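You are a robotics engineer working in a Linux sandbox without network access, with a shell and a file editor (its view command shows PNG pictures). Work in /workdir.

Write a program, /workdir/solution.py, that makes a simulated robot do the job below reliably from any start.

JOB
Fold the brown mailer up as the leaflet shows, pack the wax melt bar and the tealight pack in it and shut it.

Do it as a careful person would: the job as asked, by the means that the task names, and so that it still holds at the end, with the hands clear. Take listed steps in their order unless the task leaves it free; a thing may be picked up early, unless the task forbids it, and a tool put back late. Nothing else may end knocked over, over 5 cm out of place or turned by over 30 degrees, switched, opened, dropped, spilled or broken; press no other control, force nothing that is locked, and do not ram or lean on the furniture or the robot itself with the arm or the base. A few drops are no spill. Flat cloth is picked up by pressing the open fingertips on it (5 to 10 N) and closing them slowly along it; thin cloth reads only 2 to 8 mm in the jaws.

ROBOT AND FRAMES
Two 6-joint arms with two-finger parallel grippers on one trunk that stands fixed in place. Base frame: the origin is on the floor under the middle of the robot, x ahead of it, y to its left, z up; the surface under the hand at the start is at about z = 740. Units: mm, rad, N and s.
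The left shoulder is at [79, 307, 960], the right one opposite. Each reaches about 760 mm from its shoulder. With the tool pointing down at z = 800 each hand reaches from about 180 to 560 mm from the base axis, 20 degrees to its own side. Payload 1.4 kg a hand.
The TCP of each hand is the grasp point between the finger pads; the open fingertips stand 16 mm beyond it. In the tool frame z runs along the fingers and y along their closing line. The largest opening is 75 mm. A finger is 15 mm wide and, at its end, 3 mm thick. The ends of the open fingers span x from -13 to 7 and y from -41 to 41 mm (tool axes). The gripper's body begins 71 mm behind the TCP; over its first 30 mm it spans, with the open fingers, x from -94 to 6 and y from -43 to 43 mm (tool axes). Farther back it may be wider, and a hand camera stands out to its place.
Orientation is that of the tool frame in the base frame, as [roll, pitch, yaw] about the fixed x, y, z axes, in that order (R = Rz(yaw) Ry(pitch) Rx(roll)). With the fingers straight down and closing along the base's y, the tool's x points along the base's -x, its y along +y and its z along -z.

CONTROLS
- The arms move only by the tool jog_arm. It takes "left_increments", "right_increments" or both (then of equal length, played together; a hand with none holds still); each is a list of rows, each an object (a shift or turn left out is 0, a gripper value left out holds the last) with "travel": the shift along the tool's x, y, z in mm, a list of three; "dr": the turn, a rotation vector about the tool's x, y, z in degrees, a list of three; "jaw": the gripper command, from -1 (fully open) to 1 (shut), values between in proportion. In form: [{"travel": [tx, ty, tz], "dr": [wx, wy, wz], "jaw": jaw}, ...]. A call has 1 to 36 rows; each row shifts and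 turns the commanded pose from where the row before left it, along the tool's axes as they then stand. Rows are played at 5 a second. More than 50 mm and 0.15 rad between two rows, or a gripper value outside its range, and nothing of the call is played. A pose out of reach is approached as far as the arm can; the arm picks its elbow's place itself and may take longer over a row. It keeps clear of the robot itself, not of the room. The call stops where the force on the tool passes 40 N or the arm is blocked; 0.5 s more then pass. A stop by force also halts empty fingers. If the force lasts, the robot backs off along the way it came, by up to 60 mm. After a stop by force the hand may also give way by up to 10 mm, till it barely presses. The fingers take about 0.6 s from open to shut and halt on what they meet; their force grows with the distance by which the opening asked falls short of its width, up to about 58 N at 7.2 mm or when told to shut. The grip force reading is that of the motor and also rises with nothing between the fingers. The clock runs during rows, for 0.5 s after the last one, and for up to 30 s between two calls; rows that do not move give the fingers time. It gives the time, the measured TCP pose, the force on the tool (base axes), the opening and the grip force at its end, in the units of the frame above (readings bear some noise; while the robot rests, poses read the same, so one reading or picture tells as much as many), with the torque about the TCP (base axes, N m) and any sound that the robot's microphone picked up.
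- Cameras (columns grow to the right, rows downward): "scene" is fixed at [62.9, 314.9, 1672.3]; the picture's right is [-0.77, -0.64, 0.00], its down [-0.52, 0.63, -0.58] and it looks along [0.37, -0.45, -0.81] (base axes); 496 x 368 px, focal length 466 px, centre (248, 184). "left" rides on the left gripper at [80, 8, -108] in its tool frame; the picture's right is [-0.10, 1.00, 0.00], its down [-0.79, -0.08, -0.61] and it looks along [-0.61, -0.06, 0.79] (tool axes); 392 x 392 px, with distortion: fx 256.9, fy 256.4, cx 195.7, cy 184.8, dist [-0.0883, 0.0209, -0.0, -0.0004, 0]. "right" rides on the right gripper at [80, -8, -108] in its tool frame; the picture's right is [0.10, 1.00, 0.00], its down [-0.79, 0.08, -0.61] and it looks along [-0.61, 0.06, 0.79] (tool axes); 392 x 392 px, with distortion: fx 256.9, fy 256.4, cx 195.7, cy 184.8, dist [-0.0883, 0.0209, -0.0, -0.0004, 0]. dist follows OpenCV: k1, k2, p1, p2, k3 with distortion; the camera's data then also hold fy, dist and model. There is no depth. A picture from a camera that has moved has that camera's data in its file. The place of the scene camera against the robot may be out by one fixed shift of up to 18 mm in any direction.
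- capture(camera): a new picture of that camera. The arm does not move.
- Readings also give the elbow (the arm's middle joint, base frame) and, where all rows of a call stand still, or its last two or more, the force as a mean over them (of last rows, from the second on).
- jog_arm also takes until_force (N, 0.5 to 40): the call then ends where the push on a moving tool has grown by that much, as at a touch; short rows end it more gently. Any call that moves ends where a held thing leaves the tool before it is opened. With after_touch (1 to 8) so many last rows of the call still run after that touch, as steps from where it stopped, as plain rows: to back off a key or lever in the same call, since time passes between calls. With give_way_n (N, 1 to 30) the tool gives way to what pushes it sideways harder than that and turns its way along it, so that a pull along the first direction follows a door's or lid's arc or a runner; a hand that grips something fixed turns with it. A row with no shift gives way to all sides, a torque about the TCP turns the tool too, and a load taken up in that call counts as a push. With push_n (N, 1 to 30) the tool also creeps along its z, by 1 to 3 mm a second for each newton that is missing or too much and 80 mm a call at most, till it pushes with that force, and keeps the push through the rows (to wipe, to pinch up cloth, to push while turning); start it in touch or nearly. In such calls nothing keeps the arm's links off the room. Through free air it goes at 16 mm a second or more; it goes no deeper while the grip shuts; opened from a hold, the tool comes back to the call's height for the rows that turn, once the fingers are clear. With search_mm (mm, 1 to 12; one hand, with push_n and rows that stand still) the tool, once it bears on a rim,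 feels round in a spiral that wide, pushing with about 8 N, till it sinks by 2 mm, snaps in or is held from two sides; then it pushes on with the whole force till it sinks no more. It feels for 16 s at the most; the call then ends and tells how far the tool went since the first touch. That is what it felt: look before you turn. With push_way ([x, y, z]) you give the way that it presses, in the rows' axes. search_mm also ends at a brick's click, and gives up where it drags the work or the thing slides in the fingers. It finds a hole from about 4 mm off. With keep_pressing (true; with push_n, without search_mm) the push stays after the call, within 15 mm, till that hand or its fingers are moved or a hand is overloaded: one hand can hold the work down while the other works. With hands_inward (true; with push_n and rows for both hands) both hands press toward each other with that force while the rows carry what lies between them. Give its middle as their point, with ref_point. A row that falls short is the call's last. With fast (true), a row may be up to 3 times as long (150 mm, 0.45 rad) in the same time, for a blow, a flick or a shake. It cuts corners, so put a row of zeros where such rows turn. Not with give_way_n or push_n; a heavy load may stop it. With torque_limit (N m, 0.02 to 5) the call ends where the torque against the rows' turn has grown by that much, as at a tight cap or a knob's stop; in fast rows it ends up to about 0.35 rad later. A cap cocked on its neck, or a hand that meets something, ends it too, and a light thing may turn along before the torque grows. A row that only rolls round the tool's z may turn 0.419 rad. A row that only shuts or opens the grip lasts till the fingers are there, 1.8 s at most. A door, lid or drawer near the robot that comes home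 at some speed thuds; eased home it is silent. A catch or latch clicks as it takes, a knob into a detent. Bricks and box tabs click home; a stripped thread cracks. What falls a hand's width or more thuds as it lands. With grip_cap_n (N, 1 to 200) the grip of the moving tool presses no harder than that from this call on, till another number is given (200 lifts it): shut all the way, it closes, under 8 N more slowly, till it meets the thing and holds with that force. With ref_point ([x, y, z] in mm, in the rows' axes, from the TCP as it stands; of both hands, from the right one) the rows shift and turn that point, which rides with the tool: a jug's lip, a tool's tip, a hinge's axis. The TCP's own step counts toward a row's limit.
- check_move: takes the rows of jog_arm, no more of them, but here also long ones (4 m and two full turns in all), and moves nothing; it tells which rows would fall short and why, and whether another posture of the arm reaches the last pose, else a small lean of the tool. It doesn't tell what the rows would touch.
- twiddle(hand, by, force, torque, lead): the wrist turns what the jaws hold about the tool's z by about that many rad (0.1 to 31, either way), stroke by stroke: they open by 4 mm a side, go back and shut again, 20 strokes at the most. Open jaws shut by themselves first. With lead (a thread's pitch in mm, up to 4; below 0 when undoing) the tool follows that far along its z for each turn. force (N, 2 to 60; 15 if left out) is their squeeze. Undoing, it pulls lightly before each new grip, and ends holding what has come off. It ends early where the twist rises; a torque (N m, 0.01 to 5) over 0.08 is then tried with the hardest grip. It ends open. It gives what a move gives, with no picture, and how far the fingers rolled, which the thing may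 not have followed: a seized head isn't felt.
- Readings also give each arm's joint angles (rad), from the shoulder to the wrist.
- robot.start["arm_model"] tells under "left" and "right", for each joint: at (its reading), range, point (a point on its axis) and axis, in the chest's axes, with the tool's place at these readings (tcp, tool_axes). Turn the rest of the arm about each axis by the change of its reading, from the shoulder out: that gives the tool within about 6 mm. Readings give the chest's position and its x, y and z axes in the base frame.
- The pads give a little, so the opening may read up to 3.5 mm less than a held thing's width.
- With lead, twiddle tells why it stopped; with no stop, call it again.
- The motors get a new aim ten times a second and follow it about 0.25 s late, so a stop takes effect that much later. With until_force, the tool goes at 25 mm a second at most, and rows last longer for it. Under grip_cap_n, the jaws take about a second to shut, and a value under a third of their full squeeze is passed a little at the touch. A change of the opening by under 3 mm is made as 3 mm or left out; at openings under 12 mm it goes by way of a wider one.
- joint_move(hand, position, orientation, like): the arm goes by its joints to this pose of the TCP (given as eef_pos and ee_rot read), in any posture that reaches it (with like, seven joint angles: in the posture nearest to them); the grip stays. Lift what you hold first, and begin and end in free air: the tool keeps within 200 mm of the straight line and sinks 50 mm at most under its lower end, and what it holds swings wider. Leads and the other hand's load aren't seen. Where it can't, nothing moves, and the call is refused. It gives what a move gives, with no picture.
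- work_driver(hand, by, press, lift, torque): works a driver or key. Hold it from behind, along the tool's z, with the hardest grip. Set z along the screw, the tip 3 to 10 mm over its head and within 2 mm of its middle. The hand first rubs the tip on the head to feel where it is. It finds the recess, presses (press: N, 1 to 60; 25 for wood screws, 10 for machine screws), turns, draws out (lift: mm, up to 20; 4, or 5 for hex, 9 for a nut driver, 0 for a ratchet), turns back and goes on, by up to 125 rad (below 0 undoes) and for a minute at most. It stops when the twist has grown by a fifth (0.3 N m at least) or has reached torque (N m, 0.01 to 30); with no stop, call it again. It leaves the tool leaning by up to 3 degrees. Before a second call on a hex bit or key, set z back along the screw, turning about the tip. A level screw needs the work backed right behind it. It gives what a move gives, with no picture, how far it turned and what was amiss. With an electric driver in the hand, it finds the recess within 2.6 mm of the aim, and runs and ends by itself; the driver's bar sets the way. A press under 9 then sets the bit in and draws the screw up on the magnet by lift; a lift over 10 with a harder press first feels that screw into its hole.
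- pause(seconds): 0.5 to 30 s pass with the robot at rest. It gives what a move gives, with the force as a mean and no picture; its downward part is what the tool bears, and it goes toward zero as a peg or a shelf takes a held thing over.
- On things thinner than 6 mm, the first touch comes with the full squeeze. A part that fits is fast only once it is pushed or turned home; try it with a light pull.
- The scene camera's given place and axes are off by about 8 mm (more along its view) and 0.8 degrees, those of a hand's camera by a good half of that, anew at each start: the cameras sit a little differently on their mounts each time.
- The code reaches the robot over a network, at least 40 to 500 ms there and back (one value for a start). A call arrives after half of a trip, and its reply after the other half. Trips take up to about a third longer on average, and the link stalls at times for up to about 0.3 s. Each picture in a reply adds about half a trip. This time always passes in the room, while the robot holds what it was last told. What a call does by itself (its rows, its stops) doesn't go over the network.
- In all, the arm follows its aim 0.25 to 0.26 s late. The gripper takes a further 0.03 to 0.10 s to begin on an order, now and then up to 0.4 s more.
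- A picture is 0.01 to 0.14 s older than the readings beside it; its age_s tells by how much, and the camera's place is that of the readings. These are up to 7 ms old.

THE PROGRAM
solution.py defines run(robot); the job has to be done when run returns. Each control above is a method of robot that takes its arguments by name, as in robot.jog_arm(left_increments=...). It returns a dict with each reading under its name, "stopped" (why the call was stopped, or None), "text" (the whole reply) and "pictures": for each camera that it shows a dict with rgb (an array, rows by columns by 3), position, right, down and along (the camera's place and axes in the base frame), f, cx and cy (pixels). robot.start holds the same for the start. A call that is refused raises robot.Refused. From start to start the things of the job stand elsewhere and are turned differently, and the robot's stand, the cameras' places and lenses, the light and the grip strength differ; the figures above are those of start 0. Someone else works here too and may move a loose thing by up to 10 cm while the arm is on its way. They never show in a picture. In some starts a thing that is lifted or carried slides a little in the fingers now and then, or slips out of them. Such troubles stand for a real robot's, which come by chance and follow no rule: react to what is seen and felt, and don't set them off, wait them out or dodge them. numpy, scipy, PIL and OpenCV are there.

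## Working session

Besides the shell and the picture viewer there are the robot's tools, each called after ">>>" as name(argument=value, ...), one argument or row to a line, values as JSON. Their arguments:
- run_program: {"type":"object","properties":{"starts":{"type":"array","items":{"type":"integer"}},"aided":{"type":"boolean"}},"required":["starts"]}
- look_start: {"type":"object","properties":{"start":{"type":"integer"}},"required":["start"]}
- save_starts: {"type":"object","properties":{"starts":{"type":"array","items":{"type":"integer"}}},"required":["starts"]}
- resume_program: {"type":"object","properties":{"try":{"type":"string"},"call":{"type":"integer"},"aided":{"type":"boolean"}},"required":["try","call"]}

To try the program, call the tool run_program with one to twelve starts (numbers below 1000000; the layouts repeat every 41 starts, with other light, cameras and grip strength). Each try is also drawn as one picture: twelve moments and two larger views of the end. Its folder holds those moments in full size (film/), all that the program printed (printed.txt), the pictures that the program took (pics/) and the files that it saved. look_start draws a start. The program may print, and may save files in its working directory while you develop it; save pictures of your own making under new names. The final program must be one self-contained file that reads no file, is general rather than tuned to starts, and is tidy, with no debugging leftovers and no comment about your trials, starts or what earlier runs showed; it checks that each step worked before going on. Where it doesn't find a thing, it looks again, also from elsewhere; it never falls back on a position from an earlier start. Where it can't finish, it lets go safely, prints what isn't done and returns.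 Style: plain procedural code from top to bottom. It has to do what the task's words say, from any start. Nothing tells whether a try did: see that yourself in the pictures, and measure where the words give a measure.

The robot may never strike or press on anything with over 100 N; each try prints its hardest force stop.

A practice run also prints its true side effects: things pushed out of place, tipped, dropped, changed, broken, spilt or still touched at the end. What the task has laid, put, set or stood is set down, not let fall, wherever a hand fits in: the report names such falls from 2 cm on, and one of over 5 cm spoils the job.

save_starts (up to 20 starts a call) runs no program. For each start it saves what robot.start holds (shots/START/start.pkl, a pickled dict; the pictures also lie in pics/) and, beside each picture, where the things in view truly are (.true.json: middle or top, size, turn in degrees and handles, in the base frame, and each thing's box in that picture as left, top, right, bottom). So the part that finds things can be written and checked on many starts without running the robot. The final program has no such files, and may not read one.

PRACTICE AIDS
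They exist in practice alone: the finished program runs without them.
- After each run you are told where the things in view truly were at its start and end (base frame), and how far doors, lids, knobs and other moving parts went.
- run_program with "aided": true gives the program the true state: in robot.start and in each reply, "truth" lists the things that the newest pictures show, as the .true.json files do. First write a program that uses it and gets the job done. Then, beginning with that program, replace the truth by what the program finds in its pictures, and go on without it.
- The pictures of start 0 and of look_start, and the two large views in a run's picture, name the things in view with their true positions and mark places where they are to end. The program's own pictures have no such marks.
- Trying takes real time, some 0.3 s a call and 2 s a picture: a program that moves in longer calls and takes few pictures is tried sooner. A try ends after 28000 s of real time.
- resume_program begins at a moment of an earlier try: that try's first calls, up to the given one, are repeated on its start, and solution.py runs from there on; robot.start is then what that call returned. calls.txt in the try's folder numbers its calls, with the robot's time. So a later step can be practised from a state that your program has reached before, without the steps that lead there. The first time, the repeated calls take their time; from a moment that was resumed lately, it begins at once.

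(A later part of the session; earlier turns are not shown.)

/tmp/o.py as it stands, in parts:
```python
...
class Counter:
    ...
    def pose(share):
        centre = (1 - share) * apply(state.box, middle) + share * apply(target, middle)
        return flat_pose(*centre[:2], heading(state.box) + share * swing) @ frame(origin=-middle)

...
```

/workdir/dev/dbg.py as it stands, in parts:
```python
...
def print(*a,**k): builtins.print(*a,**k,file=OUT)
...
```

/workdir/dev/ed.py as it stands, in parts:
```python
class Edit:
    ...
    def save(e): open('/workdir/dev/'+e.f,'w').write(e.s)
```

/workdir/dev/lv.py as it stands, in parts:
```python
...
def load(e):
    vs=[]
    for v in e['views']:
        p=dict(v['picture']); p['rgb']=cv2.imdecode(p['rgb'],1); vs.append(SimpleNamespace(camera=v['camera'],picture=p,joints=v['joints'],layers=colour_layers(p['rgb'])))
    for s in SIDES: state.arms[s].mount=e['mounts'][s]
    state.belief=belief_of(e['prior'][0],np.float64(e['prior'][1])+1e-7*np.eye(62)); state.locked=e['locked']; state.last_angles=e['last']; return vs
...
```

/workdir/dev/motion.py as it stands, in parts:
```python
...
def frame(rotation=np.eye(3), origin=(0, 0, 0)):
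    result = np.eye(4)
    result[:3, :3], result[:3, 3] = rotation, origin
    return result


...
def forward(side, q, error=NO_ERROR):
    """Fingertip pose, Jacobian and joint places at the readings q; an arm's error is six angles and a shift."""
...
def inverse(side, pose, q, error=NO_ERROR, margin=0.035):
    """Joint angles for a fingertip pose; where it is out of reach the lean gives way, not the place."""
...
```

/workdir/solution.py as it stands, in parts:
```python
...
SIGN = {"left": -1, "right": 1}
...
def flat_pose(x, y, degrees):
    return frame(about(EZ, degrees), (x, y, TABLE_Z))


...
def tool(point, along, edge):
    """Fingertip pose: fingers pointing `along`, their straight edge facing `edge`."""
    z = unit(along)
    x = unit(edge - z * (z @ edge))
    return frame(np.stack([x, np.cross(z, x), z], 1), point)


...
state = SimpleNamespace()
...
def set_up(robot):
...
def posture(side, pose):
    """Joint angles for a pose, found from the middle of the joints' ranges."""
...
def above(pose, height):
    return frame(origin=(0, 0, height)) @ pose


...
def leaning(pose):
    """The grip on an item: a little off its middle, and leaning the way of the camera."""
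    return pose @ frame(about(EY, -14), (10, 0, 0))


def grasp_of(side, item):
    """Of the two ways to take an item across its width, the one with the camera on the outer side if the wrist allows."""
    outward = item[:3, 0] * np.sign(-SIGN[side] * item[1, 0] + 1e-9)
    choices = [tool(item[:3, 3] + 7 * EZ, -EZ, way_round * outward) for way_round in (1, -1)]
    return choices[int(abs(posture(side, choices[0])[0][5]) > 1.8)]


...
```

View /workdir/runs/105_start1005/film.png

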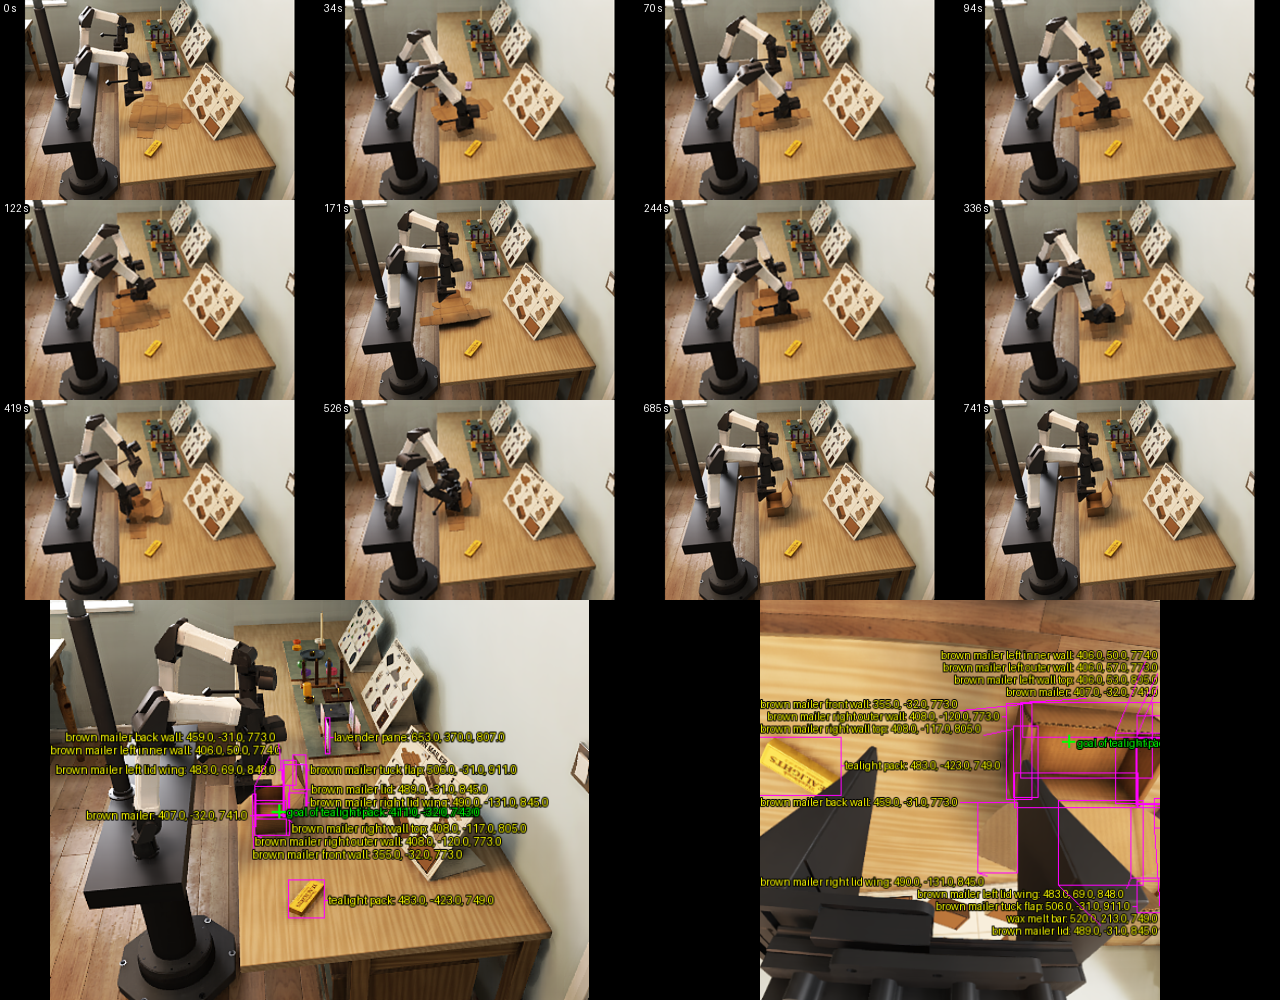

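```bash
cd /workdir/runs/105_start1005; ls; ls film; tail -75 calls.txt | cut -c1-260; cp /workdir/solution.py /workdir/dev/sol_105.py
```

```text
calls.txt
film
film.png
pics
printed.txt
solution.py
00_0s.png
01_34s.png
02_70s.png
03_94s.png
04_122s.png
05_171s.png
06_244s.png
07_336s.png
08_419s.png
09_526s.png
10_685s.png
11_741s.png
277 595.5 s jog_arm
278 603.2 s jog_arm
279 604.4 s jog_arm
280 605.4 s jog_arm
281 607.4 s jog_arm
282 615.1 s jog_arm
283 616.5 s jog_arm
284 617.7 s jog_arm
285 620.7 s jog_arm
286 622.1 s jog_arm
287 623.3 s jog_arm
288 625.8 s jog_arm
289 628.4 s jog_arm
290 628.5 s capture
291 628.6 s capture
292 635.3 s jog_arm
293 635.4 s capture
294 639.1 s jog_arm
295 640.4 s jog_arm
296 643.0 s jog_arm
297 643.9 s joint_move
298 645.2 s jog_arm
299 646.4 s jog_arm
300 648.6 s jog_arm
301 649.4 s joint_move
302 650.8 s jog_arm
303 651.6 s jog_arm
304 653.9 s jog_arm
305 654.7 s jog_arm
306 657.3 s jog_arm
307 657.4 s capture
308 657.5 s capture
309 657.7 s capture
310 668.9 s jog_arm
311 669.0 s capture
312 672.8 s jog_arm
313 674.0 s jog_arm
314 676.6 s jog_arm
315 677.5 s joint_move
316 678.8 s jog_arm
317 679.6 s jog_arm
318 681.8 s jog_arm
319 682.6 s jog_arm
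320 683.5 s jog_arm
321 684.3 s joint_move
322 684.4 s capture
323 684.5 s capture
324 684.7 s capture
325 696.0 s jog_arm
326 696.1 s capture
327 700.3 s jog_arm
328 701.5 s jog_arm
329 704.1 s jog_arm
330 705.0 s joint_move
331 706.6 s jog_arm
332 707.4 s jog_arm
333 710.4 s jog_arm
334 711.3 s jog_arm
335 712.2 s jog_arm
336 713.0 s joint_move
337 713.1 s capture
338 713.2 s capture
339 713.4 s capture
340 724.9 s jog_arm
341 725.0 s capture
342 729.3 s jog_arm
343 730.5 s jog_arm
344 733.1 s jog_arm
345 734.0 s joint_move
346 735.2 s jog_arm
347 736.0 s jog_arm
348 738.4 s jog_arm
349 739.2 s jog_arm
350 740.0 s jog_arm
351 740.8 s joint_move
```

```bash
cd /workdir/runs/105_start1005; ls pics | tail -40; cat /workdir/dev/B /workdir/dev/X; cat /workdir/dev/main.py; cat /workdir/dev/from.py; sed -n 1,200p /workdir/dev/dbg.py | head -150
```

```text
260_right.json
260_right.png
295_left.json
295_left.png
296_right.json
296_right.png
304_left.json
304_left.png
305_right.json
305_right.png
332_left.json
332_left.png
333_right.json
333_right.png
335_left.json
335_left.png
350_left.json
350_left.png
351_right.json
351_right.png
352_scene.json
352_scene.png
354_left.json
354_left.png
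365_left.json
365_left.png
366_right.json
366_right.png
367_scene.json
367_scene.png
369_left.json
369_left.png
380_left.json
380_left.png
381_right.json
381_right.png
382_scene.json
382_scene.png
384_left.json
384_left.png
#!/bin/bash
cd /workdir/dev; ./b.sh "$@" motion.py model.py see.py track.py dbg.py job.py loop.py; python3 -m pyflakes ../solution.py 2>/dev/null | head; python3 -c "compile(open('../solution.py').read(),'s','exec')"
#!/bin/bash
cd /workdir/dev; ./b.sh -r "$1" "$2" motion.py model.py see.py track.py dbg.py job.py exp.py loop.py; python3 -c "compile(open('../solution.py').read(),'s','exec')"
def s_drag():
    look(); w,t=SEEN['wax melt bar'],SEEN['tealight pack']
    target=flat_pose(np.clip((w['centre'][0]+t['centre'][0])/2,360,430),(w['centre'][1]+t['centre'][1])/2-75,5)
    for k in range(5):
        if abs(heading(state.box))<10 and np.linalg.norm(state.box[:2,3]-target[:2,3])<20: break
        p=slide_blank(target); cap('left'); look()
def s_lift():
    move(speed=160,right=place(vec(0,-40,90),-slope(56),-EX,opening=0),left=place(vec(0,255,100),-slope(82,1),-EX,opening=60))
    hold_down('right',vec(0,-6,0),-slope(56),-EX,16); cap('left'); look()
    for k in range(3):
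        lift_lid_edge('left',5,9)
        lift_lid_edge('left',7.5,21); say('set')
        if SEEN['back wall']['now']+SEEN['lid']['now']>3: break
def s_flap():
    reach_under('left',WALL+LID+FLAP,18); back_off('right',40); say('under')
    hold_down('right',vec(0,178,0),-slope(48),-EX,14); cap('left'); say('held')
    bend_wall('left',1,8,122,3,WALL+LID,42)
    back_off('right',60); back_off('left',50); cap('left'); look(); say('flap')
def s_crease():
    start_front_crease('left','right'); cap('right'); look(); say('crease')
def s_front():
    move(speed=160,left=[place(vec(0,300,200),-slope(50,1),-EX),place(vec(0,70,170),-slope(75,1),-EX)])
    hold_down('left',vec(0,30,0),-slope(75,1),-EX,16); cap('right'); look()
    move(speed=100,right=[place(vec(0,-135,20),-slope(38),-EX,opening=0),place(vec(0,-100,8),-slope(38),-EX)])
    bend_wall('right',-1,25,152)
    back_off('left',150); back_off('right',50)
def s_back():
    cap('right'); look()
    move(speed=160,right=[place(vec(0,-110,130),-slope(55),-EX),place(vec(0,-35,100),-slope(70),-EX)],left=[place(vec(0,220,230),-slope(50,1),-EX),place(vec(0,300,130),-slope(35,1),-EX)])
    hold_down('right',vec(0,-5,0),-slope(70),-EX,16); cap('left'); look(); say('held')
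    reach_under('left',WALL+LID)
    move(speed=100,left=[scoop(145,a,1,1) for a in (12,24,36,48)]+[scoop(120,56,1,1.5),scoop(90,62,1,2),scoop(76,32,1),scoop(50,50,1,1.5)]); say('low')
    bend_wall('left',1,60,108,3)
    back_off('right',110)
def s_turn():
    cap('right'); look()
    pinch_front('right',35,0,state.angles['front wall']); say('pinched')
    w,t=SEEN['wax melt bar'],SEEN['tealight pack']
    y=(w['centre'][1]+t['centre'][1])/2
    move(speed=200,left=tool(vec(330,330,960),vec(0.2,-0.2,-1),-EX))
    carry_box('right',flat_pose(410,y,-62)); say('turned')
    let_go('right')
    move(speed=200,right=tool(vec(330,y-260,900),vec(0.2,0.4,-1),-EX)); cap('left'); cap('right'); look()
    pinch_front('left',-45,30,state.angles['front wall']); say('pinched')
    carry_box('left',flat_pose(410,y,-90)); cap('right'); look(); say('turned')
def ears(side,holder):
    move(rest=2,**{holder:way(goal(holder),(0,0,-14))}); cap(side); look(); say('press')
    push_ear(side,-1,state.angles['front wall'],143)
    cap(side); look()
    push_ear(side,1,state.angles['back wall'],148)
    cap(side); look()
def s_ears():
    ears('right','left')
def s_swap():
    state.mirror=-1
    move(speed=150,right=side_finger(vec(-150,-30,130),110))
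    pinch_front('right',-50,30,state.angles['front wall']); state.mirror=1
    let_go('left',90); state.mirror=-1
    move(speed=150,left=side_finger(vec(170,-30,130),50)); cap('left'); look(); say('swapped')
def s_ears2():
    ears('left','right')
def s_raise():
    raise_side('left','right')
    w=state.angles['front wall']; g=goal('right')
    move(speed=40,rest=5,right=way(swung(g,vec(0,-51.5,1.5),EX,w-95),(0,0,-10))); cap('left'); say('nudge')
    move(speed=40,right=swung(g,vec(0,-51.5,1.5),EX,w-87))
    let_go('right',90); cap('left'); look(); say('free')
def s_square():
    square_back_wall('right',state.angles['back wall']); cap('left'); look()
    push_lid_back('left',-52); cap('left'); look()
def s_roll():
    roll_side('left'); shut_side('left'); print(seat_side('left'))
def s_second():
    cap('left'); look(); state.mirror=1
    move(rest=4,options=dict(grip_cap_n=200),left=astride(30,0,far=True))
    let_go('right',90); move(rest=1,left=astride(30,0,12,far=True))
    fly(right=side_finger(vec(200,-10,130),50)); cap('right'); look(); say('second')
    raise_side('right','left'); cap('right'); look()
def s_roll2():
    roll_side('right'); shut_side('right'); print(seat_side('right'))
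    move(speed=100,options=dict(grip_cap_n=200),right=[astride(30,30),astride(30,30),astride(95,30),side_finger(vec(220,-10,130),80)],left=[astride(30,30,0,far=True),astride(30,30,0,far=True),astride(95,30,far=True)])
    state.mirror=-1; move(speed=150,left=side_finger(vec(220,-10,130),80)); cap('scene'); look(); say('free')
def item(n):
    t=SEEN[n]; return flat_pose(*t['centre'][:2],t['yaw'])
def s_pack():
    pack('right',item('tealight pack'),19,3); look()
    pack('left',item('wax melt bar'),18,22); look(); say('packed')
STRICT=False
STEPS=[s_drag,s_lift,s_flap,s_crease,s_front,s_back,s_turn,s_ears,s_swap,s_ears2,s_raise,s_square,s_roll,s_second,s_roll2,s_pack]
STEPS=STEPS[[s.__name__ for s in STEPS].index('s_turn'):]

# ---- development helpers
import pickle, time, base64, io, sys, builtins
OUT=io.StringIO()
def print(*a,**k): builtins.print(*a,**k,file=OUT)
np.set_printoptions(precision=1,suppress=True,linewidth=200)
STRICT=False; VERBOSE=False; RESUME=None; PEEK=True
SEEN={}; MARKS={}; LAST={}; LOG=[]
def short(n):
    n=n.replace('brown mailer ','')
    return {'front wall':'front','back wall':'back','tuck flap':'flap'}.get(n,n.replace('wall top','top').replace(' wall',''))
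class Counter:
    def __init__(s,robot,n): s.robot,s.n,s.start,s.Refused=robot,n,robot.start,robot.Refused
    def __getattr__(s,name):
        def call(**k):
            r=getattr(s.robot,name)(**k); s.n+=1
            for t in r.get('truth',[]): SEEN[short(t['name'])]=dict(t,call=s.n)
            for l in r.get('text','').splitlines():
                if any(w in l.lower() for w in ('sound','click','heard','thud')): print('SOUND',l)
            return r
        return call
def begin(robot):
    if RESUME is None:
        set_up(robot); state.robot=Counter(robot,0); start_tracking()
        for t in robot.start.get('truth',[]): SEEN[short(t['name'])]=dict(t,call=0)
        return None
    name,n,saved,seen=pickle.loads(base64.b64decode(RESUME))
    state.__dict__.update(saved); state.robot=Counter(robot,n); SEEN.update(seen)
    return {'crease_wings':'fold_wings'}.get(name,name)
def mark(name):
    saved={k:v for k,v in state.__dict__.items() if k not in('robot','views')}
    saved['reply']={k:v for k,v in state.reply.items() if k not in('pictures','truth')}
    MARKS[name]=pickle.dumps((name,state.robot.n,saved,SEEN)); pickle.dump(MARKS,open('marks.pkl','wb'))
def true_box():
    t=SEEN['brown mailer']; return frame(about(EZ,t['yaw']),[t['centre'][0],t['centre'][1],740.])
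def angles():
    ab=lambda n:''.join(w[0] for w in n.split()) if ' ' in n else n
    new={n:t['now'] for n,t in sorted(SEEN.items()) if 'now' in t and abs(t['now']-LAST.get(n,0))>1.9}; LAST.update(new)
    return ' '.join(f"{ab(n)}={v:.0f}" for n,v in new.items())
def pose_text():
    m=SEEN['brown mailer']; return '[%.0f %.0f y%.0f%s]'%(*m['centre'][:2],m['yaw'],' t%d'%m['tilt'] if m['tilt'] else '')
def say(tag): print(' ',tag,pose_text(),angles())
def show(side,tag=''):
    B=state.box; t=invert(B)@tip(side); g=invert(B)@goal(side)
    print(f"{tag} {side[0]} goal",g[:3,3],'err',t[:3,3]-g[:3,3],'felt',B[:3,:3].T@felt(side),pose_text(),angles())
def peek(tag):
    if PEEK and 'truth' in state.robot.start: say('  .'+tag)
def cap(c):
    return state.robot.capture(camera=c)['pictures'][c]
ab=lambda n:''.join(w[0] for w in n.split()) if ' ' in n else n
def report(views,b):
    m=b.mean; text='  L%d c%d q%.2f%s'%(len(LOG),state.robot.n,quality(b),'*'*(len(views)>2))
    if 'truth' in state.robot.start:
        t=SEEN['brown mailer']; d=(*(m[:2]-t['centre'][:2]),wrap(m[2]-t['yaw']))
        bad=' '.join('%s~%.0f'%(ab(n),m[SLOT[n]]+m[3]*(n=='back')) for n in HINGES if n in SEEN and SEEN[n]['call']>state.robot.n-3 and abs(m[SLOT[n]]+m[3]*(n=='back')-SEEN[n]['now'])>6)
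        print(text,pose_text(),angles(),*(['| d[%.0f %.0f %.0f]'%d] if max(abs(d[0]),abs(d[1]),2*abs(d[2]))>6 else []),*(['|',bad] if bad else []))
    else:
        new={n:m[SLOT[n]] for n in HINGES if abs(m[SLOT[n]]-LAST.get(n,0))>4}; LAST.update(new)
        print(text,'[%.0f %.0f y%.0f]'%tuple(m[:3]),' '.join('%s=%.0f'%(ab(n),v) for n,v in new.items()))
    vs=[]
    for v in views:
        p=dict(v.picture); p['rgb']=cv2.imencode('.png',np.ascontiguousarray(p['rgb']))[1]; vs.append(dict(camera=v.camera,picture=p,joints=getattr(v,'joints',None)))
    LOG.append(dict(step=state.step,call=state.robot.n,views=vs,seen=dict(SEEN),prior=(state.belief.mean,np.float32(state.belief.spread)),mean=m,locked=set(state.locked),last=dict(state.last_angles),mounts={s:state.arms[s].mount for s in SIDES}))
def report_item(name):
    p=state.items[name]; t=SEEN.get(name)
    print('  item',p[:2,3],round(heading(p)),*(('d',p[:2,3]-t['centre'][:2],round((heading(p)-t['yaw']+90)%180-90)) if t else ()))
def report_packed(name,score,offset):
    t=SEEN.get(name)
    print('  packed',round(score,2),offset,*(('true',apply(invert(true_box()),t['centre'])[:2]) if t else ()))
def felt(side):
    """Force of the fingertips on the work, from the give of the joints."""
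    arm = state.arms[side]
    q = read_joints(side)
    order = inverse(side, arm.aim, q, margin=-0.05)[0]
    torque = STIFFNESS * (order - q - sag(side, q))
    doubt = STIFFNESS * LAG
    jacobian = forward(side, q)[1][:3].T / 1000
    return np.linalg.lstsq(jacobian / doubt[:, None], torque / doubt, rcond=None)[0]
```

```bash
cd /workdir/runs/105_start1005/pics; python3 - <<'EOF'
from PIL import Image
import json
fs=['332_left','335_left','354_left','369_left','384_left']
im=Image.new('RGB',(392*3,392*2))
for k,f in enumerate(fs):
    im.paste(Image.open(f+'.png'),(392*(k%3),392*(k//3)))
    j=json.load(open(f+'.json')); print(f,{a:j[a] for a in j if a in('position','along','right','down')})
im.paste(Image.open('352_scene.png').resize((392,291)),(784,392))
im.save('/workdir/v/m.png')
EOF
cat /workdir/dev/loop.py /workdir/dev/exp.py /workdir/dev/b.sh; cat /workdir/runs/105_start1005/printed.txt
```

```text
332_left {'position': [209.1, 240.8, 955.0], 'right': [0.137, 0.6391, -0.7569], 'down': [0.6212, 0.5398, 0.5681], 'along': [0.7716, -0.548, -0.3231]}
335_left {'position': [449.1, 158.3, 996.3], 'right': [-0.4619, 0.8829, -0.0842], 'down': [0.6569, 0.4044, 0.6364], 'along': [0.5959, 0.2386, -0.7668]}
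354_left {'position': [445.5, 156.5, 997.4], 'right': [-0.4644, 0.8818, -0.0813], 'down': [0.6681, 0.4092, 0.6213], 'along': [0.5813, 0.2343, -0.7793]}
369_left {'position': [447.5, 157.2, 998.3], 'right': [-0.4642, 0.8816, -0.0845], 'down': [0.6515, 0.4046, 0.6418], 'along': [0.6001, 0.2429, -0.7622]}
384_left {'position': [445.5, 159.0, 997.2], 'right': [-0.4654, 0.8819, -0.0758], 'down': [0.6577, 0.4019, 0.6371], 'along': [0.5923, 0.2466, -0.7671]}
TRIES=3
def run(robot):
    name=begin(robot); names=[s.__name__ for s in STEPS]; state.views=getattr(state,'views',[]); brief=[]
    try:
        for s in STEPS[names.index(name) if name in names else 0:]:
            for attempt in range(TRIES):
                try:
                    state.step=s.__name__
                    if attempt: mark('re%d_'%attempt+s.__name__); recover()
                    mark(s.__name__+(str(attempt+1) if attempt else '')); print(s.__name__,'%.0f c%d'%(state.reply['time_s'],state.robot.n)); s(); break
                except (Trouble,robot.Refused) as t:
                    print('TROUBLE',t); brief.append('%s: %s'%(s.__name__,str(t)[:70]))
            else: mark('trouble'); break
        else: mark('end'); stand_clear(); brief.append('END')
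    finally:
        if LOG: pickle.dump((LOG,dict(state.arms)),open('log.pkl','wb'))
        open('dev.txt','w').write(OUT.getvalue()); sys.stdout.write('\n'.join(brief)+'\n')

#!/bin/bash
# usage: b.sh [-r run mark] files...
cd /workdir/dev
if [ "$1" = -r ]; then R=$(ls -d ../runs/$2*); M=$3; shift 3; cat "$@" > ../solution.py
python3 - $R $M <<'P'
import sys,pickle,base64,os,types
m=pickle.load(open(sys.argv[1]+'/marks.pkl','rb'))
if sys.argv[2] not in m: print('marks:',list(m)); sys.exit()
b=m[sys.argv[2]]; open('../solution.py','a').write('\nRESUME=%r\n'%base64.b64encode(b))
print('resume',os.path.basename(sys.argv[1]),'call',pickle.loads(b)[1])
P
else cat "$@" > ../solution.py; fi
start_front_crease: the front panel does not stay folded
pack_wax: a move was stopped: stopped in row 11 (left hand): the force on the tool passed its limit at 40 N (the readings are from after the stop); the commanded pose is now the measured one
pack_wax: a move was stopped: stopped in row 11 (left hand): the force on the tool passed its limit at 40 N (the readings are from after the stop); the commanded pose is now the measured one
pack_wax: a move was stopped: stopped in row 14 (left hand): the force on the tool passed its limit at 40 N (the readings are from after the stop); the commanded pose is now the measured one
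pack_wax: a move was stopped: stopped in row 13 (left hand): the force on the tool passed its limit at 40 N (the readings are from after the stop); the commanded pose is now the measured one
Not done: pack wax, pack tealights, fold wings, shut lid
```

View /workdir/v/m.png

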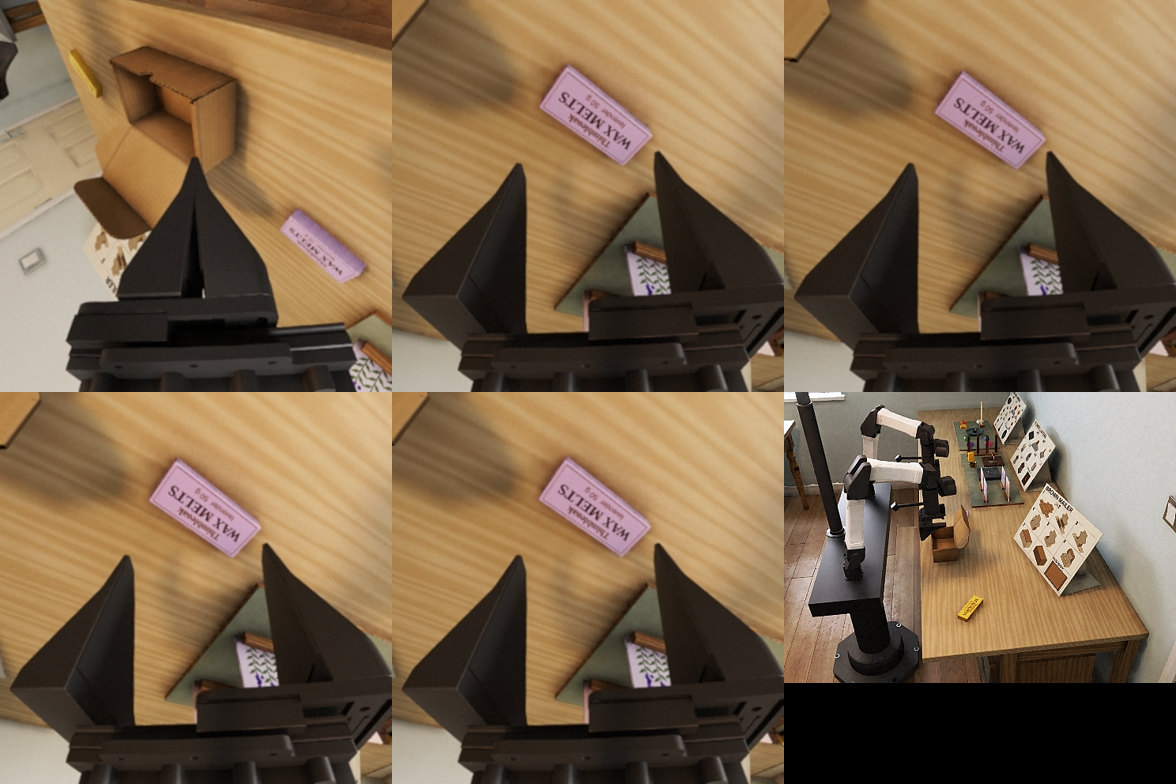

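```bash
cd /workdir/dev; ls /workdir/shots | head -50 | tr '\n' ' '; cat > t16.py <<'EOF'
import sys,pickle,importlib.util,numpy as np
spec=importlib.util.spec_from_file_location('s','/workdir/solution.py'); s=importlib.util.module_from_spec(spec); spec.loader.exec_module(s)
from types import SimpleNamespace as N
np.set_printoptions(precision=2,suppress=True,linewidth=200)
start=pickle.load(open('/workdir/shots/21/start.pkl','rb'))
s.set_up(N(start=start))
print(s.state.arms['left'].limits.T)
for h in (-100,80):
    item=s.flat_pose(520,213,h); side='left'
    outward=item[:3,0]*np.sign(-s.SIGN[side]*item[1,0]+1e-9)
    for w in (1,-1):
        g=s.tool(item[:3,3]+7*s.EZ,-s.EZ,w*outward)
        for p in (g,s.above(g,125),s.leaning(g),s.above(s.leaning(g),50),s.above(s.leaning(g),90)):
            print(w,s.posture(side,p))
    print(s.grasp_of(side,item))
EOF
python3 t16.py
```

```text
0 1 10 11 12 13 14 15 16 17 18 19 2 20 21 22 23 24 25 26 27 28 29 3 30 31 32 33 34 35 36 37 38 39 4 5 6 7 8 9 [[-2.58 -1.54  0.03 -1.54  0.03 -2.06]
 [ 3.02  2.06  3.05  1.54  3.11  2.06]]
1 (array([ 0.28,  0.99,  1.24,  0.91,  1.57, -1.46]), np.float64(3.530380450330005e-05), np.float64(0.0))
1 (array([ 0.28,  0.85,  0.98,  1.31,  1.57, -1.46]), np.float64(9.909904401626826e-05), np.float64(0.0007627577632184466))
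1 (array([ 0.16,  0.97,  1.25,  0.92,  1.33, -1.58]), np.float64(0.0004905892278058118), np.float64(0.002350942592094611))
1 (array([ 0.16,  0.89,  1.19,  1.06,  1.33, -1.58]), np.float64(2.5731576656957324e-06), np.float64(0.0))
1 (array([ 0.16,  0.85,  1.1 ,  1.19,  1.33, -1.58]), np.float64(3.3228996417494034e-06), np.float64(0.0))
-1 (array([0.09, 0.98, 1.25, 0.91, 1.57, 1.49]), np.float64(1.795717972291883e-05), np.float64(0.0))
-1 (array([0.09, 0.85, 0.99, 1.3 , 1.57, 1.49]), np.float64(4.8205451861276874e-05), np.float64(0.0006103830757521817))
-1 (array([0.21, 0.97, 1.25, 0.93, 1.81, 1.61]), np.float64(5.507442649917849e-06), np.float64(0.0))
-1 (array([0.21, 0.9 , 1.18, 1.07, 1.81, 1.61]), np.float64(6.076501160106899e-06), np.float64(0.0))
-1 (array([0.21, 0.86, 1.09, 1.2 , 1.81, 1.61]), np.float64(1.1006361307911635e-05), np.float64(0.0))
[[  0.17   0.98  -0.   520.  ]
 [  0.98  -0.17  -0.   213.  ]
 [  0.     0.    -1.   747.  ]
 [  0.     0.     0.     1.  ]]
1 (array([ 0.28,  0.99,  1.24,  0.91,  1.57, -1.46]), np.float64(3.530380415957416e-05), np.float64(0.0))
1 (array([ 0.28,  0.85,  0.98,  1.31,  1.57, -1.46]), np.float64(9.90990439029184e-05), np.float64(0.0007627577632184465))
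1 (array([ 0.16,  0.97,  1.25,  0.92,  1.33, -1.58]), np.float64(0.0004905892275681831), np.float64(0.002350942592094611))
1 (array([ 0.16,  0.89,  1.19,  1.06,  1.33, -1.58]), np.float64(2.573158205210817e-06), np.float64(0.0))
1 (array([ 0.16,  0.85,  1.1 ,  1.19,  1.33, -1.58]), np.float64(3.3228998449804545e-06), np.float64(0.0))
-1 (array([0.09, 0.98, 1.25, 0.91, 1.57, 1.49]), np.float64(1.795717975467408e-05), np.float64(0.0))
-1 (array([0.09, 0.85, 0.99, 1.3 , 1.57, 1.49]), np.float64(4.8205451551783625e-05), np.float64(0.0006103818815346794))
-1 (array([0.21, 0.97, 1.25, 0.93, 1.81, 1.61]), np.float64(5.507442907740057e-06), np.float64(0.0))
-1 (array([0.21, 0.9 , 1.18, 1.07, 1.81, 1.61]), np.float64(6.076501381748775e-06), np.float64(0.0))
-1 (array([0.21, 0.86, 1.09, 1.2 , 1.81, 1.61]), np.float64(1.1006361300036184e-05), np.float64(0.0))
[[  0.17   0.98  -0.   520.  ]
 [  0.98  -0.17  -0.   213.  ]
 [  0.     0.    -1.   747.  ]
 [  0.     0.     0.     1.  ]]
```

```bash
cd /workdir; cat > solution.py <<'EOF'
def run(robot):
    print(robot.start["text"])
    print({k: v for k, v in robot.start.items() if k not in ("text", "pictures", "arm_model")})
EOF
```

```text
(no output)
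```

>>> resume_program(
  try="105_start1005",
  call=292,
)

```text
start 1005: the program ran to its end; ended at 635 s after 0 calls; force stops 0; side effects: none; picture: runs/106_start1005/film.png
truly, at the start (base frame, mm): brown mailer middle [488.0, -109.0, 741.0], turned -102.0 degrees; wax melt bar middle [520.0, 213.0, 749.0], turned -100.0 degrees; brown mailer inside top [491.0, -110.0, 743.0], turned -102.0 degrees; tealight pack middle [483.0, -423.0, 749.0], turned -128.0 degrees; brown mailer right front ear middle [386.0, -197.0, 741.0], turned to -0.0 degrees (shut 90.0, open 0.0); brown mailer right wall top middle [456.0, -260.0, 741.0], turned to -0.0 degrees (shut 90.0, open 0.0); brown mailer right outer wall middle [463.0, -226.0, 741.0], turned to -0.0 degrees (shut 90.0, open 0.0); brown mailer right inner wall middle [449.0, -294.0, 741.0], turned to -0.0 degrees (shut 90.0, open 0.0); brown mailer front wall middle [407.0, -92.0, 741.0], turned to 0.0 degrees (shut 90.0, open 0.0); brown mailer right back ear middle [545.0, -231.0, 741.0], turned to 0.0 degrees (shut 90.0, open 0.0); brown mailer back wall middle [569.0, -126.0, 741.0], turned to -0.0 degrees (shut 90.0, open 0.0); brown mailer left front ear middle [430.0, 13.0, 741.0], turned to -0.0 degrees (shut 90.0, open 0.0); brown mailer right lid wing middle [628.0, -240.0, 741.0], turned to 0.0 degrees (shut 90.0, open 0.0); brown mailer left outer wall middle [512.0, 9.0, 741.0], turned to -0.0 degrees (shut 90.0, open 0.0); brown mailer lid middle [649.0, -142.0, 741.0], turned to -0.0 degrees (shut 90.0, open 0.0); brown mailer left back ear middle [589.0, -20.0, 741.0], turned to 0.0 degrees (shut 90.0, open 0.0)
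truly, at the end (base frame, mm): brown mailer middle [407.0, -32.0, 741.0], turned -89.0 degrees; wax melt bar middle [520.0, 213.0, 749.0], turned -100.0 degrees; brown mailer inside top [411.0, -32.0, 743.0], turned -89.0 degrees; tealight pack middle [483.0, -423.0, 749.0], turned -128.0 degrees; brown mailer left lid wing middle [483.0, 69.0, 848.0], turned to 13.5 degrees (shut 90.0, open 0.0); brown mailer right wall top middle [408.0, -117.0, 805.0], turned to 81.0 degrees (shut 90.0, open 0.0); brown mailer right outer wall middle [408.0, -120.0, 773.0], turned to 89.6 degrees (shut 90.0, open 0.0); brown mailer left wall top middle [406.0, 53.0, 805.0], turned to 89.6 degrees (shut 90.0, open 0.0); brown mailer left back ear middle [435.0, 54.0, 772.0], turned to 89.4 degrees (shut 90.0, open 0.0); brown mailer right lid wing middle [490.0, -131.0, 845.0], turned to 1.2 degrees (shut 90.0, open 0.0); brown mailer left outer wall middle [406.0, 57.0, 773.0], turned to 89.5 degrees (shut 90.0, open 0.0); brown mailer left inner wall middle [406.0, 50.0, 774.0], turned to 89.7 degrees (shut 90.0, open 0.0); brown mailer tuck flap middle [506.0, -31.0, 911.0], turned to 61.7 degrees (shut 90.0, open 0.0); brown mailer lid middle [489.0, -31.0, 845.0], turned to -34.6 degrees (shut 90.0, open 0.0); lavender pane middle [653.0, 370.0, 807.0], turned -90.0 degrees; brown mailer front wall middle [355.0, -32.0, 773.0], turned to 88.9 degrees (shut 90.0, open 0.0)
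truly, parts that move: brown mailer right front ear turns from 90 (shut) to 0 (open) degrees: -0 at the start, -24 to 147.9 on the way, 89.4 at the end; brown mailer right wall top turns from 90 (shut) to 0 (open) degrees: -0 at the start, -0.2 to 98 on the way, 81 at the end; brown mailer right outer wall turns from 90 (shut) to 0 (open) degrees: -0 at the start, -0 to 90.4 on the way, 89.6 at the end; brown mailer right inner wall turns from 90 (shut) to 0 (open) degrees: -0 at the start, -0 to 110.8 on the way, 98.3 at the end; brown mailer front wall turns from 90 (shut) to 0 (open) degrees: 0 at the start, 0 to 145.2 on the way, 88.9 at the end; brown mailer right back ear turns from 90 (shut) to 0 (open) degrees: 0 at the start, -2.2 to 136.3 on the way, 89.4 at the end; brown mailer back wall turns from 90 (shut) to 0 (open) degrees: -0 at the start, -0 to 103 on the way, 88.9 at the end; brown mailer left front ear turns from 90 (shut) to 0 (open) degrees: -0 at the start, -24 to 135.5 on the way, 89.4 at the end
time_s: 635.3
left_eef_pos: [527.9, 188.3, 892.4]
left_ee_rot: [-3.051, 0.028, -2.56]
left_force: [-11.8, 1.9, -2.3]
left_ft_torque: [-0.08, -0.15, -0.09]
left_opening: 71.9
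left_finger_force: 0.1
left_joint angles: [0.155, 1.0, 0.0, 0.689, 1.37, 1.522, 0.738]
left_elbow: [299.0, 262.2, 1103.0]
right_eef_pos: [327.0, -235.3, 906.5]
right_ee_rot: [2.272, 0.131, 3.012]
right_force: [-1.8, 2.2, -0.3]
right_ft_torque: [-0.11, 0.0, 0.01]
right_opening: 0.0
right_finger_force: 43.2
right_joint angles: [-0.229, 0.183, 0.0, 2.155, 0.789, 0.695, -0.152]
right_elbow: [127.0, -315.0, 1220.1]
left joints allow a turn about the tool's z of: [2.793, -1.222]
chest position: [-0.0, 0.1, 959.9]
chest axes: [[1.0, 0.0, 0.0], [0.0, 1.0, 0.0], [0.0, 0.0, 1.0]]
{'stopped': None, 'time_s': 635.3, 'left_eef_pos': [527.9, 188.3, 892.4], 'left_ee_rot': [-3.051, 0.028, -2.56], 'left_force': [-11.8, 1.9, -2.3], 'left_ft_torque': [-0.08, -0.15, -0.09], 'left_opening': 71.9, 'left_finger_force': 0.1, 'left_joint angles': [0.155, 1.0, 0.0, 0.689, 1.37, 1.522, 0.738], 'left_elbow': [299.0, 262.2, 1103.0], 'right_eef_pos': [327.0, -235.3, 906.5], 'right_ee_rot': [2.272, 0.131, 3.012], 'right_force': [-1.8, 2.2, -0.3], 'right_ft_torque': [-0.11, 0.0, 0.01], 'right_opening': 0.0, 'right_finger_force': 43.2, 'right_joint angles': [-0.229, 0.183, 0.0, 2.155, 0.789, 0.695, -0.152], 'right_elbow': [127.0, -315.0, 1220.1], "left joints allow a turn about the tool's z of": [2.793, -1.222], 'chest position': [-0.0, 0.1, 959.9], 'chest axes': [[1.0, 0.0, 0.0], [0.0, 1.0, 0.0], [0.0, 0.0, 1.0]]}
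```

```bash
cd /workdir/dev; cp sol_105.py ../solution.py; cat clash.py; cat dry.py | head -60; grep -h "TROUBLE" ../runs/10[1-4]_*/dev.txt | cut -c1-110 | sort | uniq -c | sort -rn | head -40
```

```text
import sys,pickle,inspect
for f in ('motion.py','model.py','see.py','track.py','job.py'): exec(compile(open('/workdir/dev/'+f).read(),f,'exec'))
np.set_printoptions(precision=0,suppress=True,linewidth=200)
def hand_cloud(gap):
    P=[]
    for d in np.arange(0,88,4.):
        t=np.interp(d,(0,10,20,30,40,50,65,87),(6,8,12,18,28,39,61,61))/2
        for x in np.linspace(-6-d,6,int((12+d)/5)+2):
            for s in(-1,1):
                for y in (gap/2,min(gap/2+t,max(43,gap/2+5))): P.append((x,s*y,-d,0 if d<18 else 1))
    for d in (88,95,102,110,117):
        for x in np.arange(-94,7,6.): P+=[(x,s*(52 if d>90 else 43),-d,2) for s in(-1,1)]
        for y in np.arange(-43,44,6.): P+=[(x,y,-d,2) for x in(-94,6)]
    for d in np.arange(120,230,10.): P+=[(-44+36*cosd(a),36*sind(a),-d,3) for a in range(0,360,15)]
    P+=[(80+a,b,-124+c-12,4) for a in(-22,-11,0,11,22) for b in(-28,-14,0,14,28) for c in(-22,0,14)]
    P+=[(x,y,-160,4) for x in range(0,80,8) for y in(-10,10)]
    return np.array(P,float)
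PART=['tip','finger','body','wrist','camera']
DT=[cv2.distanceTransform(np.uint8(PANEL_MAP!=k),cv2.DIST_L2,5) for k in range(len(NAMES))]
def gaps(W):
    out=[]
    for k,T in enumerate(panel_poses(state.belief.mean)):
        q=apply(invert(T),W); c=np.round(q[:,:2]-MAP_CORNER); cc=np.clip(c,0,(449,399)).astype(int)
        out.append(np.hypot(DT[k][cc[:,1],cc[:,0]]+np.linalg.norm(c-cc,axis=1),q[:,2]-1.5))
    return np.array(out)
TRACE={s:[] for s in SIDES}; _order=order_for; LIMIT=14; STRICT=False
def order_for(side,q,force=np.zeros(3)):
    TRACE[side].append(forward(side,q)[0]); return _order(side,q,force)
def play(rows,**o):
    from scipy.spatial import cKDTree
    line=[f.lineno for f in inspect.stack() if f.filename=='job.py'][::-1]; text=''; n=len(next(iter(rows.values()))); C={}
    for side in SIDES:
        arm=state.arms[side]; T=TRACE[side] or [goal(side)]; best={}; C[side]=[]
        for k in range(n):
            if side in rows and rows[side][k][1] is not None: arm.jaw=jaw_for(rows[side][k][1])
            H=hand_cloud((1-arm.jaw)*37.5); C[side].append(apply(T[min(k,len(T)-1)],H[:,:3]))
            if side not in rows or k>=len(T): continue
            for W in ([C[side][-1]]+([(C[side][-1]+C[side][-2])/2] if k else [])):
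              G=gaps(W)
              for p in range(5):
                g=G[:,H[:,3]==p].min(1); i=g.argmin()
                if g[i]<best.get(p,(LIMIT if p else 0,))[0]: best[p]=(g[i],NAMES[i],k)
                z=W[H[:,3]==p,2].min()-740
                if p>1 and z<best.get(p,(LIMIT,))[0]: best[p]=(z,'table',k)
        if best: text+=' %s:'%side[0]+','.join('%s-%s %.0f@%d/%d'%(PART[p],v[1].replace('left','l').replace('right','r'),v[0],v[2]+1,n) for p,v in best.items())
        TRACE[side]=[]; state.reply[side+"_opening"]=41 if s.__name__[:4]=="pack" else 4
    d=min(cKDTree(a).query(b)[0].min() for a,b in list(zip(*C.values()))[::2])
    if d<25: text+=' HANDS %.0f'%d
    if text and SHOW: print('  ',line,text)
    state.clicks+=1; return True
def read_joints(side): return state.arms[side].goal if hasattr(state.arms[side],'goal') else np.array(state.reply[side+"_joint angles"])[JOINTS]
def look(*a): state.last_angles=dict(state.angles)
def peek(t): pass
def show(*a): pass
CNT=[0]
def find_item(view,name,floor):
    CNT[0]+=1; return 1,state.box@frame(origin=((-12,3)[CNT[0]%2==0],5,0))
def report_packed(*a): pass
state.views=[0,0]
def slip_of(*a): return 0
def locate(side,name):
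    fly(**{side: way(above(grasp_of(side, state.items[name]), 125), opening=72)}); return grasp_of(side,state.items[name])
def take_view(*a): pass
def note_items(*a): pass
def report_item(*a): pass
if __name__=='__main__':
    st=pickle.load(open('/workdir/shots/0/start.pkl','rb')); set_up(SimpleNamespace(start=st)); start_tracking(); state.views=[0,0]
    middle=float(sys.argv[1]); names=sys.argv[2:]; SHOW=False; s=survey
    state.items={'tealight pack':flat_pose(430,middle-300,90),'wax melt bar':flat_pose(430,middle+290,90)}
    expect(box=flat_pose(WORK_X,free_middle(250,250)-75,3)); overlook(); _print=print
    for s in STEPS[2:]:
        SHOW=not names or any(s.__name__.startswith(n) for n in names)
        print=_print if SHOW else lambda *a:None
        print(s.__name__)
        try: s()
        except Trouble as t: print('  T',t)
        if s.__name__=='lift_lid': expect(back=(6,3))
        if s.__name__=='raise_back_wall': expect(back=(54,3),lid=(2,2))
import pickle,sys,types,json,glob
for f in ('motion.py','model.py','dbg.py','job.py'): exec(open(f).read())
def play(rows,**o):
    for s in rows:
        state.arms[s].aim=rows[s][-1][0]
    return True
read_tip=lambda s: forward(s,state.arms[s].goal)[0] if hasattr(state.arms[s],'goal') else rt0(s)
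      6 TROUBLE the flap panel does not stay folded
      4 TROUBLE the wax melt bar is not between the fingers
      4 TROUBLE the front panel does not stay folded
      3 TROUBLE the mailer is not to be seen as it should be
      2 TROUBLE the tealight pack is not between the fingers
      2 TROUBLE the left side wall does not click home
      1 TROUBLE the back panel does not stay folded
      1 TROUBLE a move was stopped: stopped in row 8 (left hand): the force on the tool passed its limit at 40 N (the 
      1 TROUBLE a move was stopped: stopped in row 6 (left hand): the force on the tool passed its limit at 43 N (the 
      1 TROUBLE a move was stopped: stopped in row 4 (left hand): the arm was blocked (forearm on something outside); 
      1 TROUBLE a move was stopped: stopped in row 3 (left hand): the force on the tool passed its limit at 40 N (the 
```

```bash
cd /workdir/dev; cat >> t16.py <<'EOF'
print('----')
side='left'; arm=s.state.arms[side]
arm.goal=np.array([0.155,1.0,0.689,1.37,1.522,0.738])
g=s.above(s.grasp_of(side,s.flat_pose(528,205,-100)),133)
a,b=arm.goal,s.posture(side,g)[0]
first,last=s.forward(side,a)[0][:3,3],s.forward(side,b)[0][:3,3]
for share in np.linspace(0,1,11):
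    q=a+share*(b-a); pose=s.frame(s.forward(side,q)[0][:3,:3],first+share*(last-first))
    print(round(share,1),s.inverse(side,pose,q)[0], s.forward(side,q)[0][:3,3]-pose[:3,3])
EOF
python3 t16.py | sed -n '/----/,$p'; grep -n "" ../runs/105_start1005/calls.txt | sed -n 292,297p
```

```text
----
0.0 [0.15 1.   0.69 1.37 1.52 0.74] [0. 0. 0.]
0.1 [0.17 1.08 0.52 1.46 1.53 0.52] [-8.66  1.87 -0.81]
0.2 [0.19 1.13 0.42 1.5  1.53 0.27] [-15.2    4.66  -1.35]
0.3 [0.2  1.13 0.43 1.5  1.54 0.09] [-19.47   7.85  -1.65]
0.4 [ 0.22  1.13  0.43  1.5   1.54 -0.13] [-21.46  10.87  -1.71]
0.5 [ 0.24  1.12  0.45  1.5   1.55 -0.34] [-21.31  13.2   -1.58]
0.6 [ 0.26  1.1   0.48  1.5   1.55 -0.56] [-19.24  14.34  -1.31]
0.7 [ 0.27  1.08  0.52  1.5   1.56 -0.78] [-15.61  13.86  -0.95]
0.8 [ 0.28  1.05  0.59  1.49  1.56 -1.  ] [-10.85  11.44  -0.58]
0.9 [ 0.29  0.98  0.72  1.44  1.57 -1.22] [-5.46  6.85 -0.24]
1.0 [ 0.29  0.91  0.84  1.39  1.57 -1.45] [ 0.  0. -0.]
292:292 635.3 s jog_arm
293:293 635.4 s capture
294:294 639.1 s jog_arm
295:295 640.4 s jog_arm
296:296 643.0 s jog_arm
297:297 643.9 s joint_move
```

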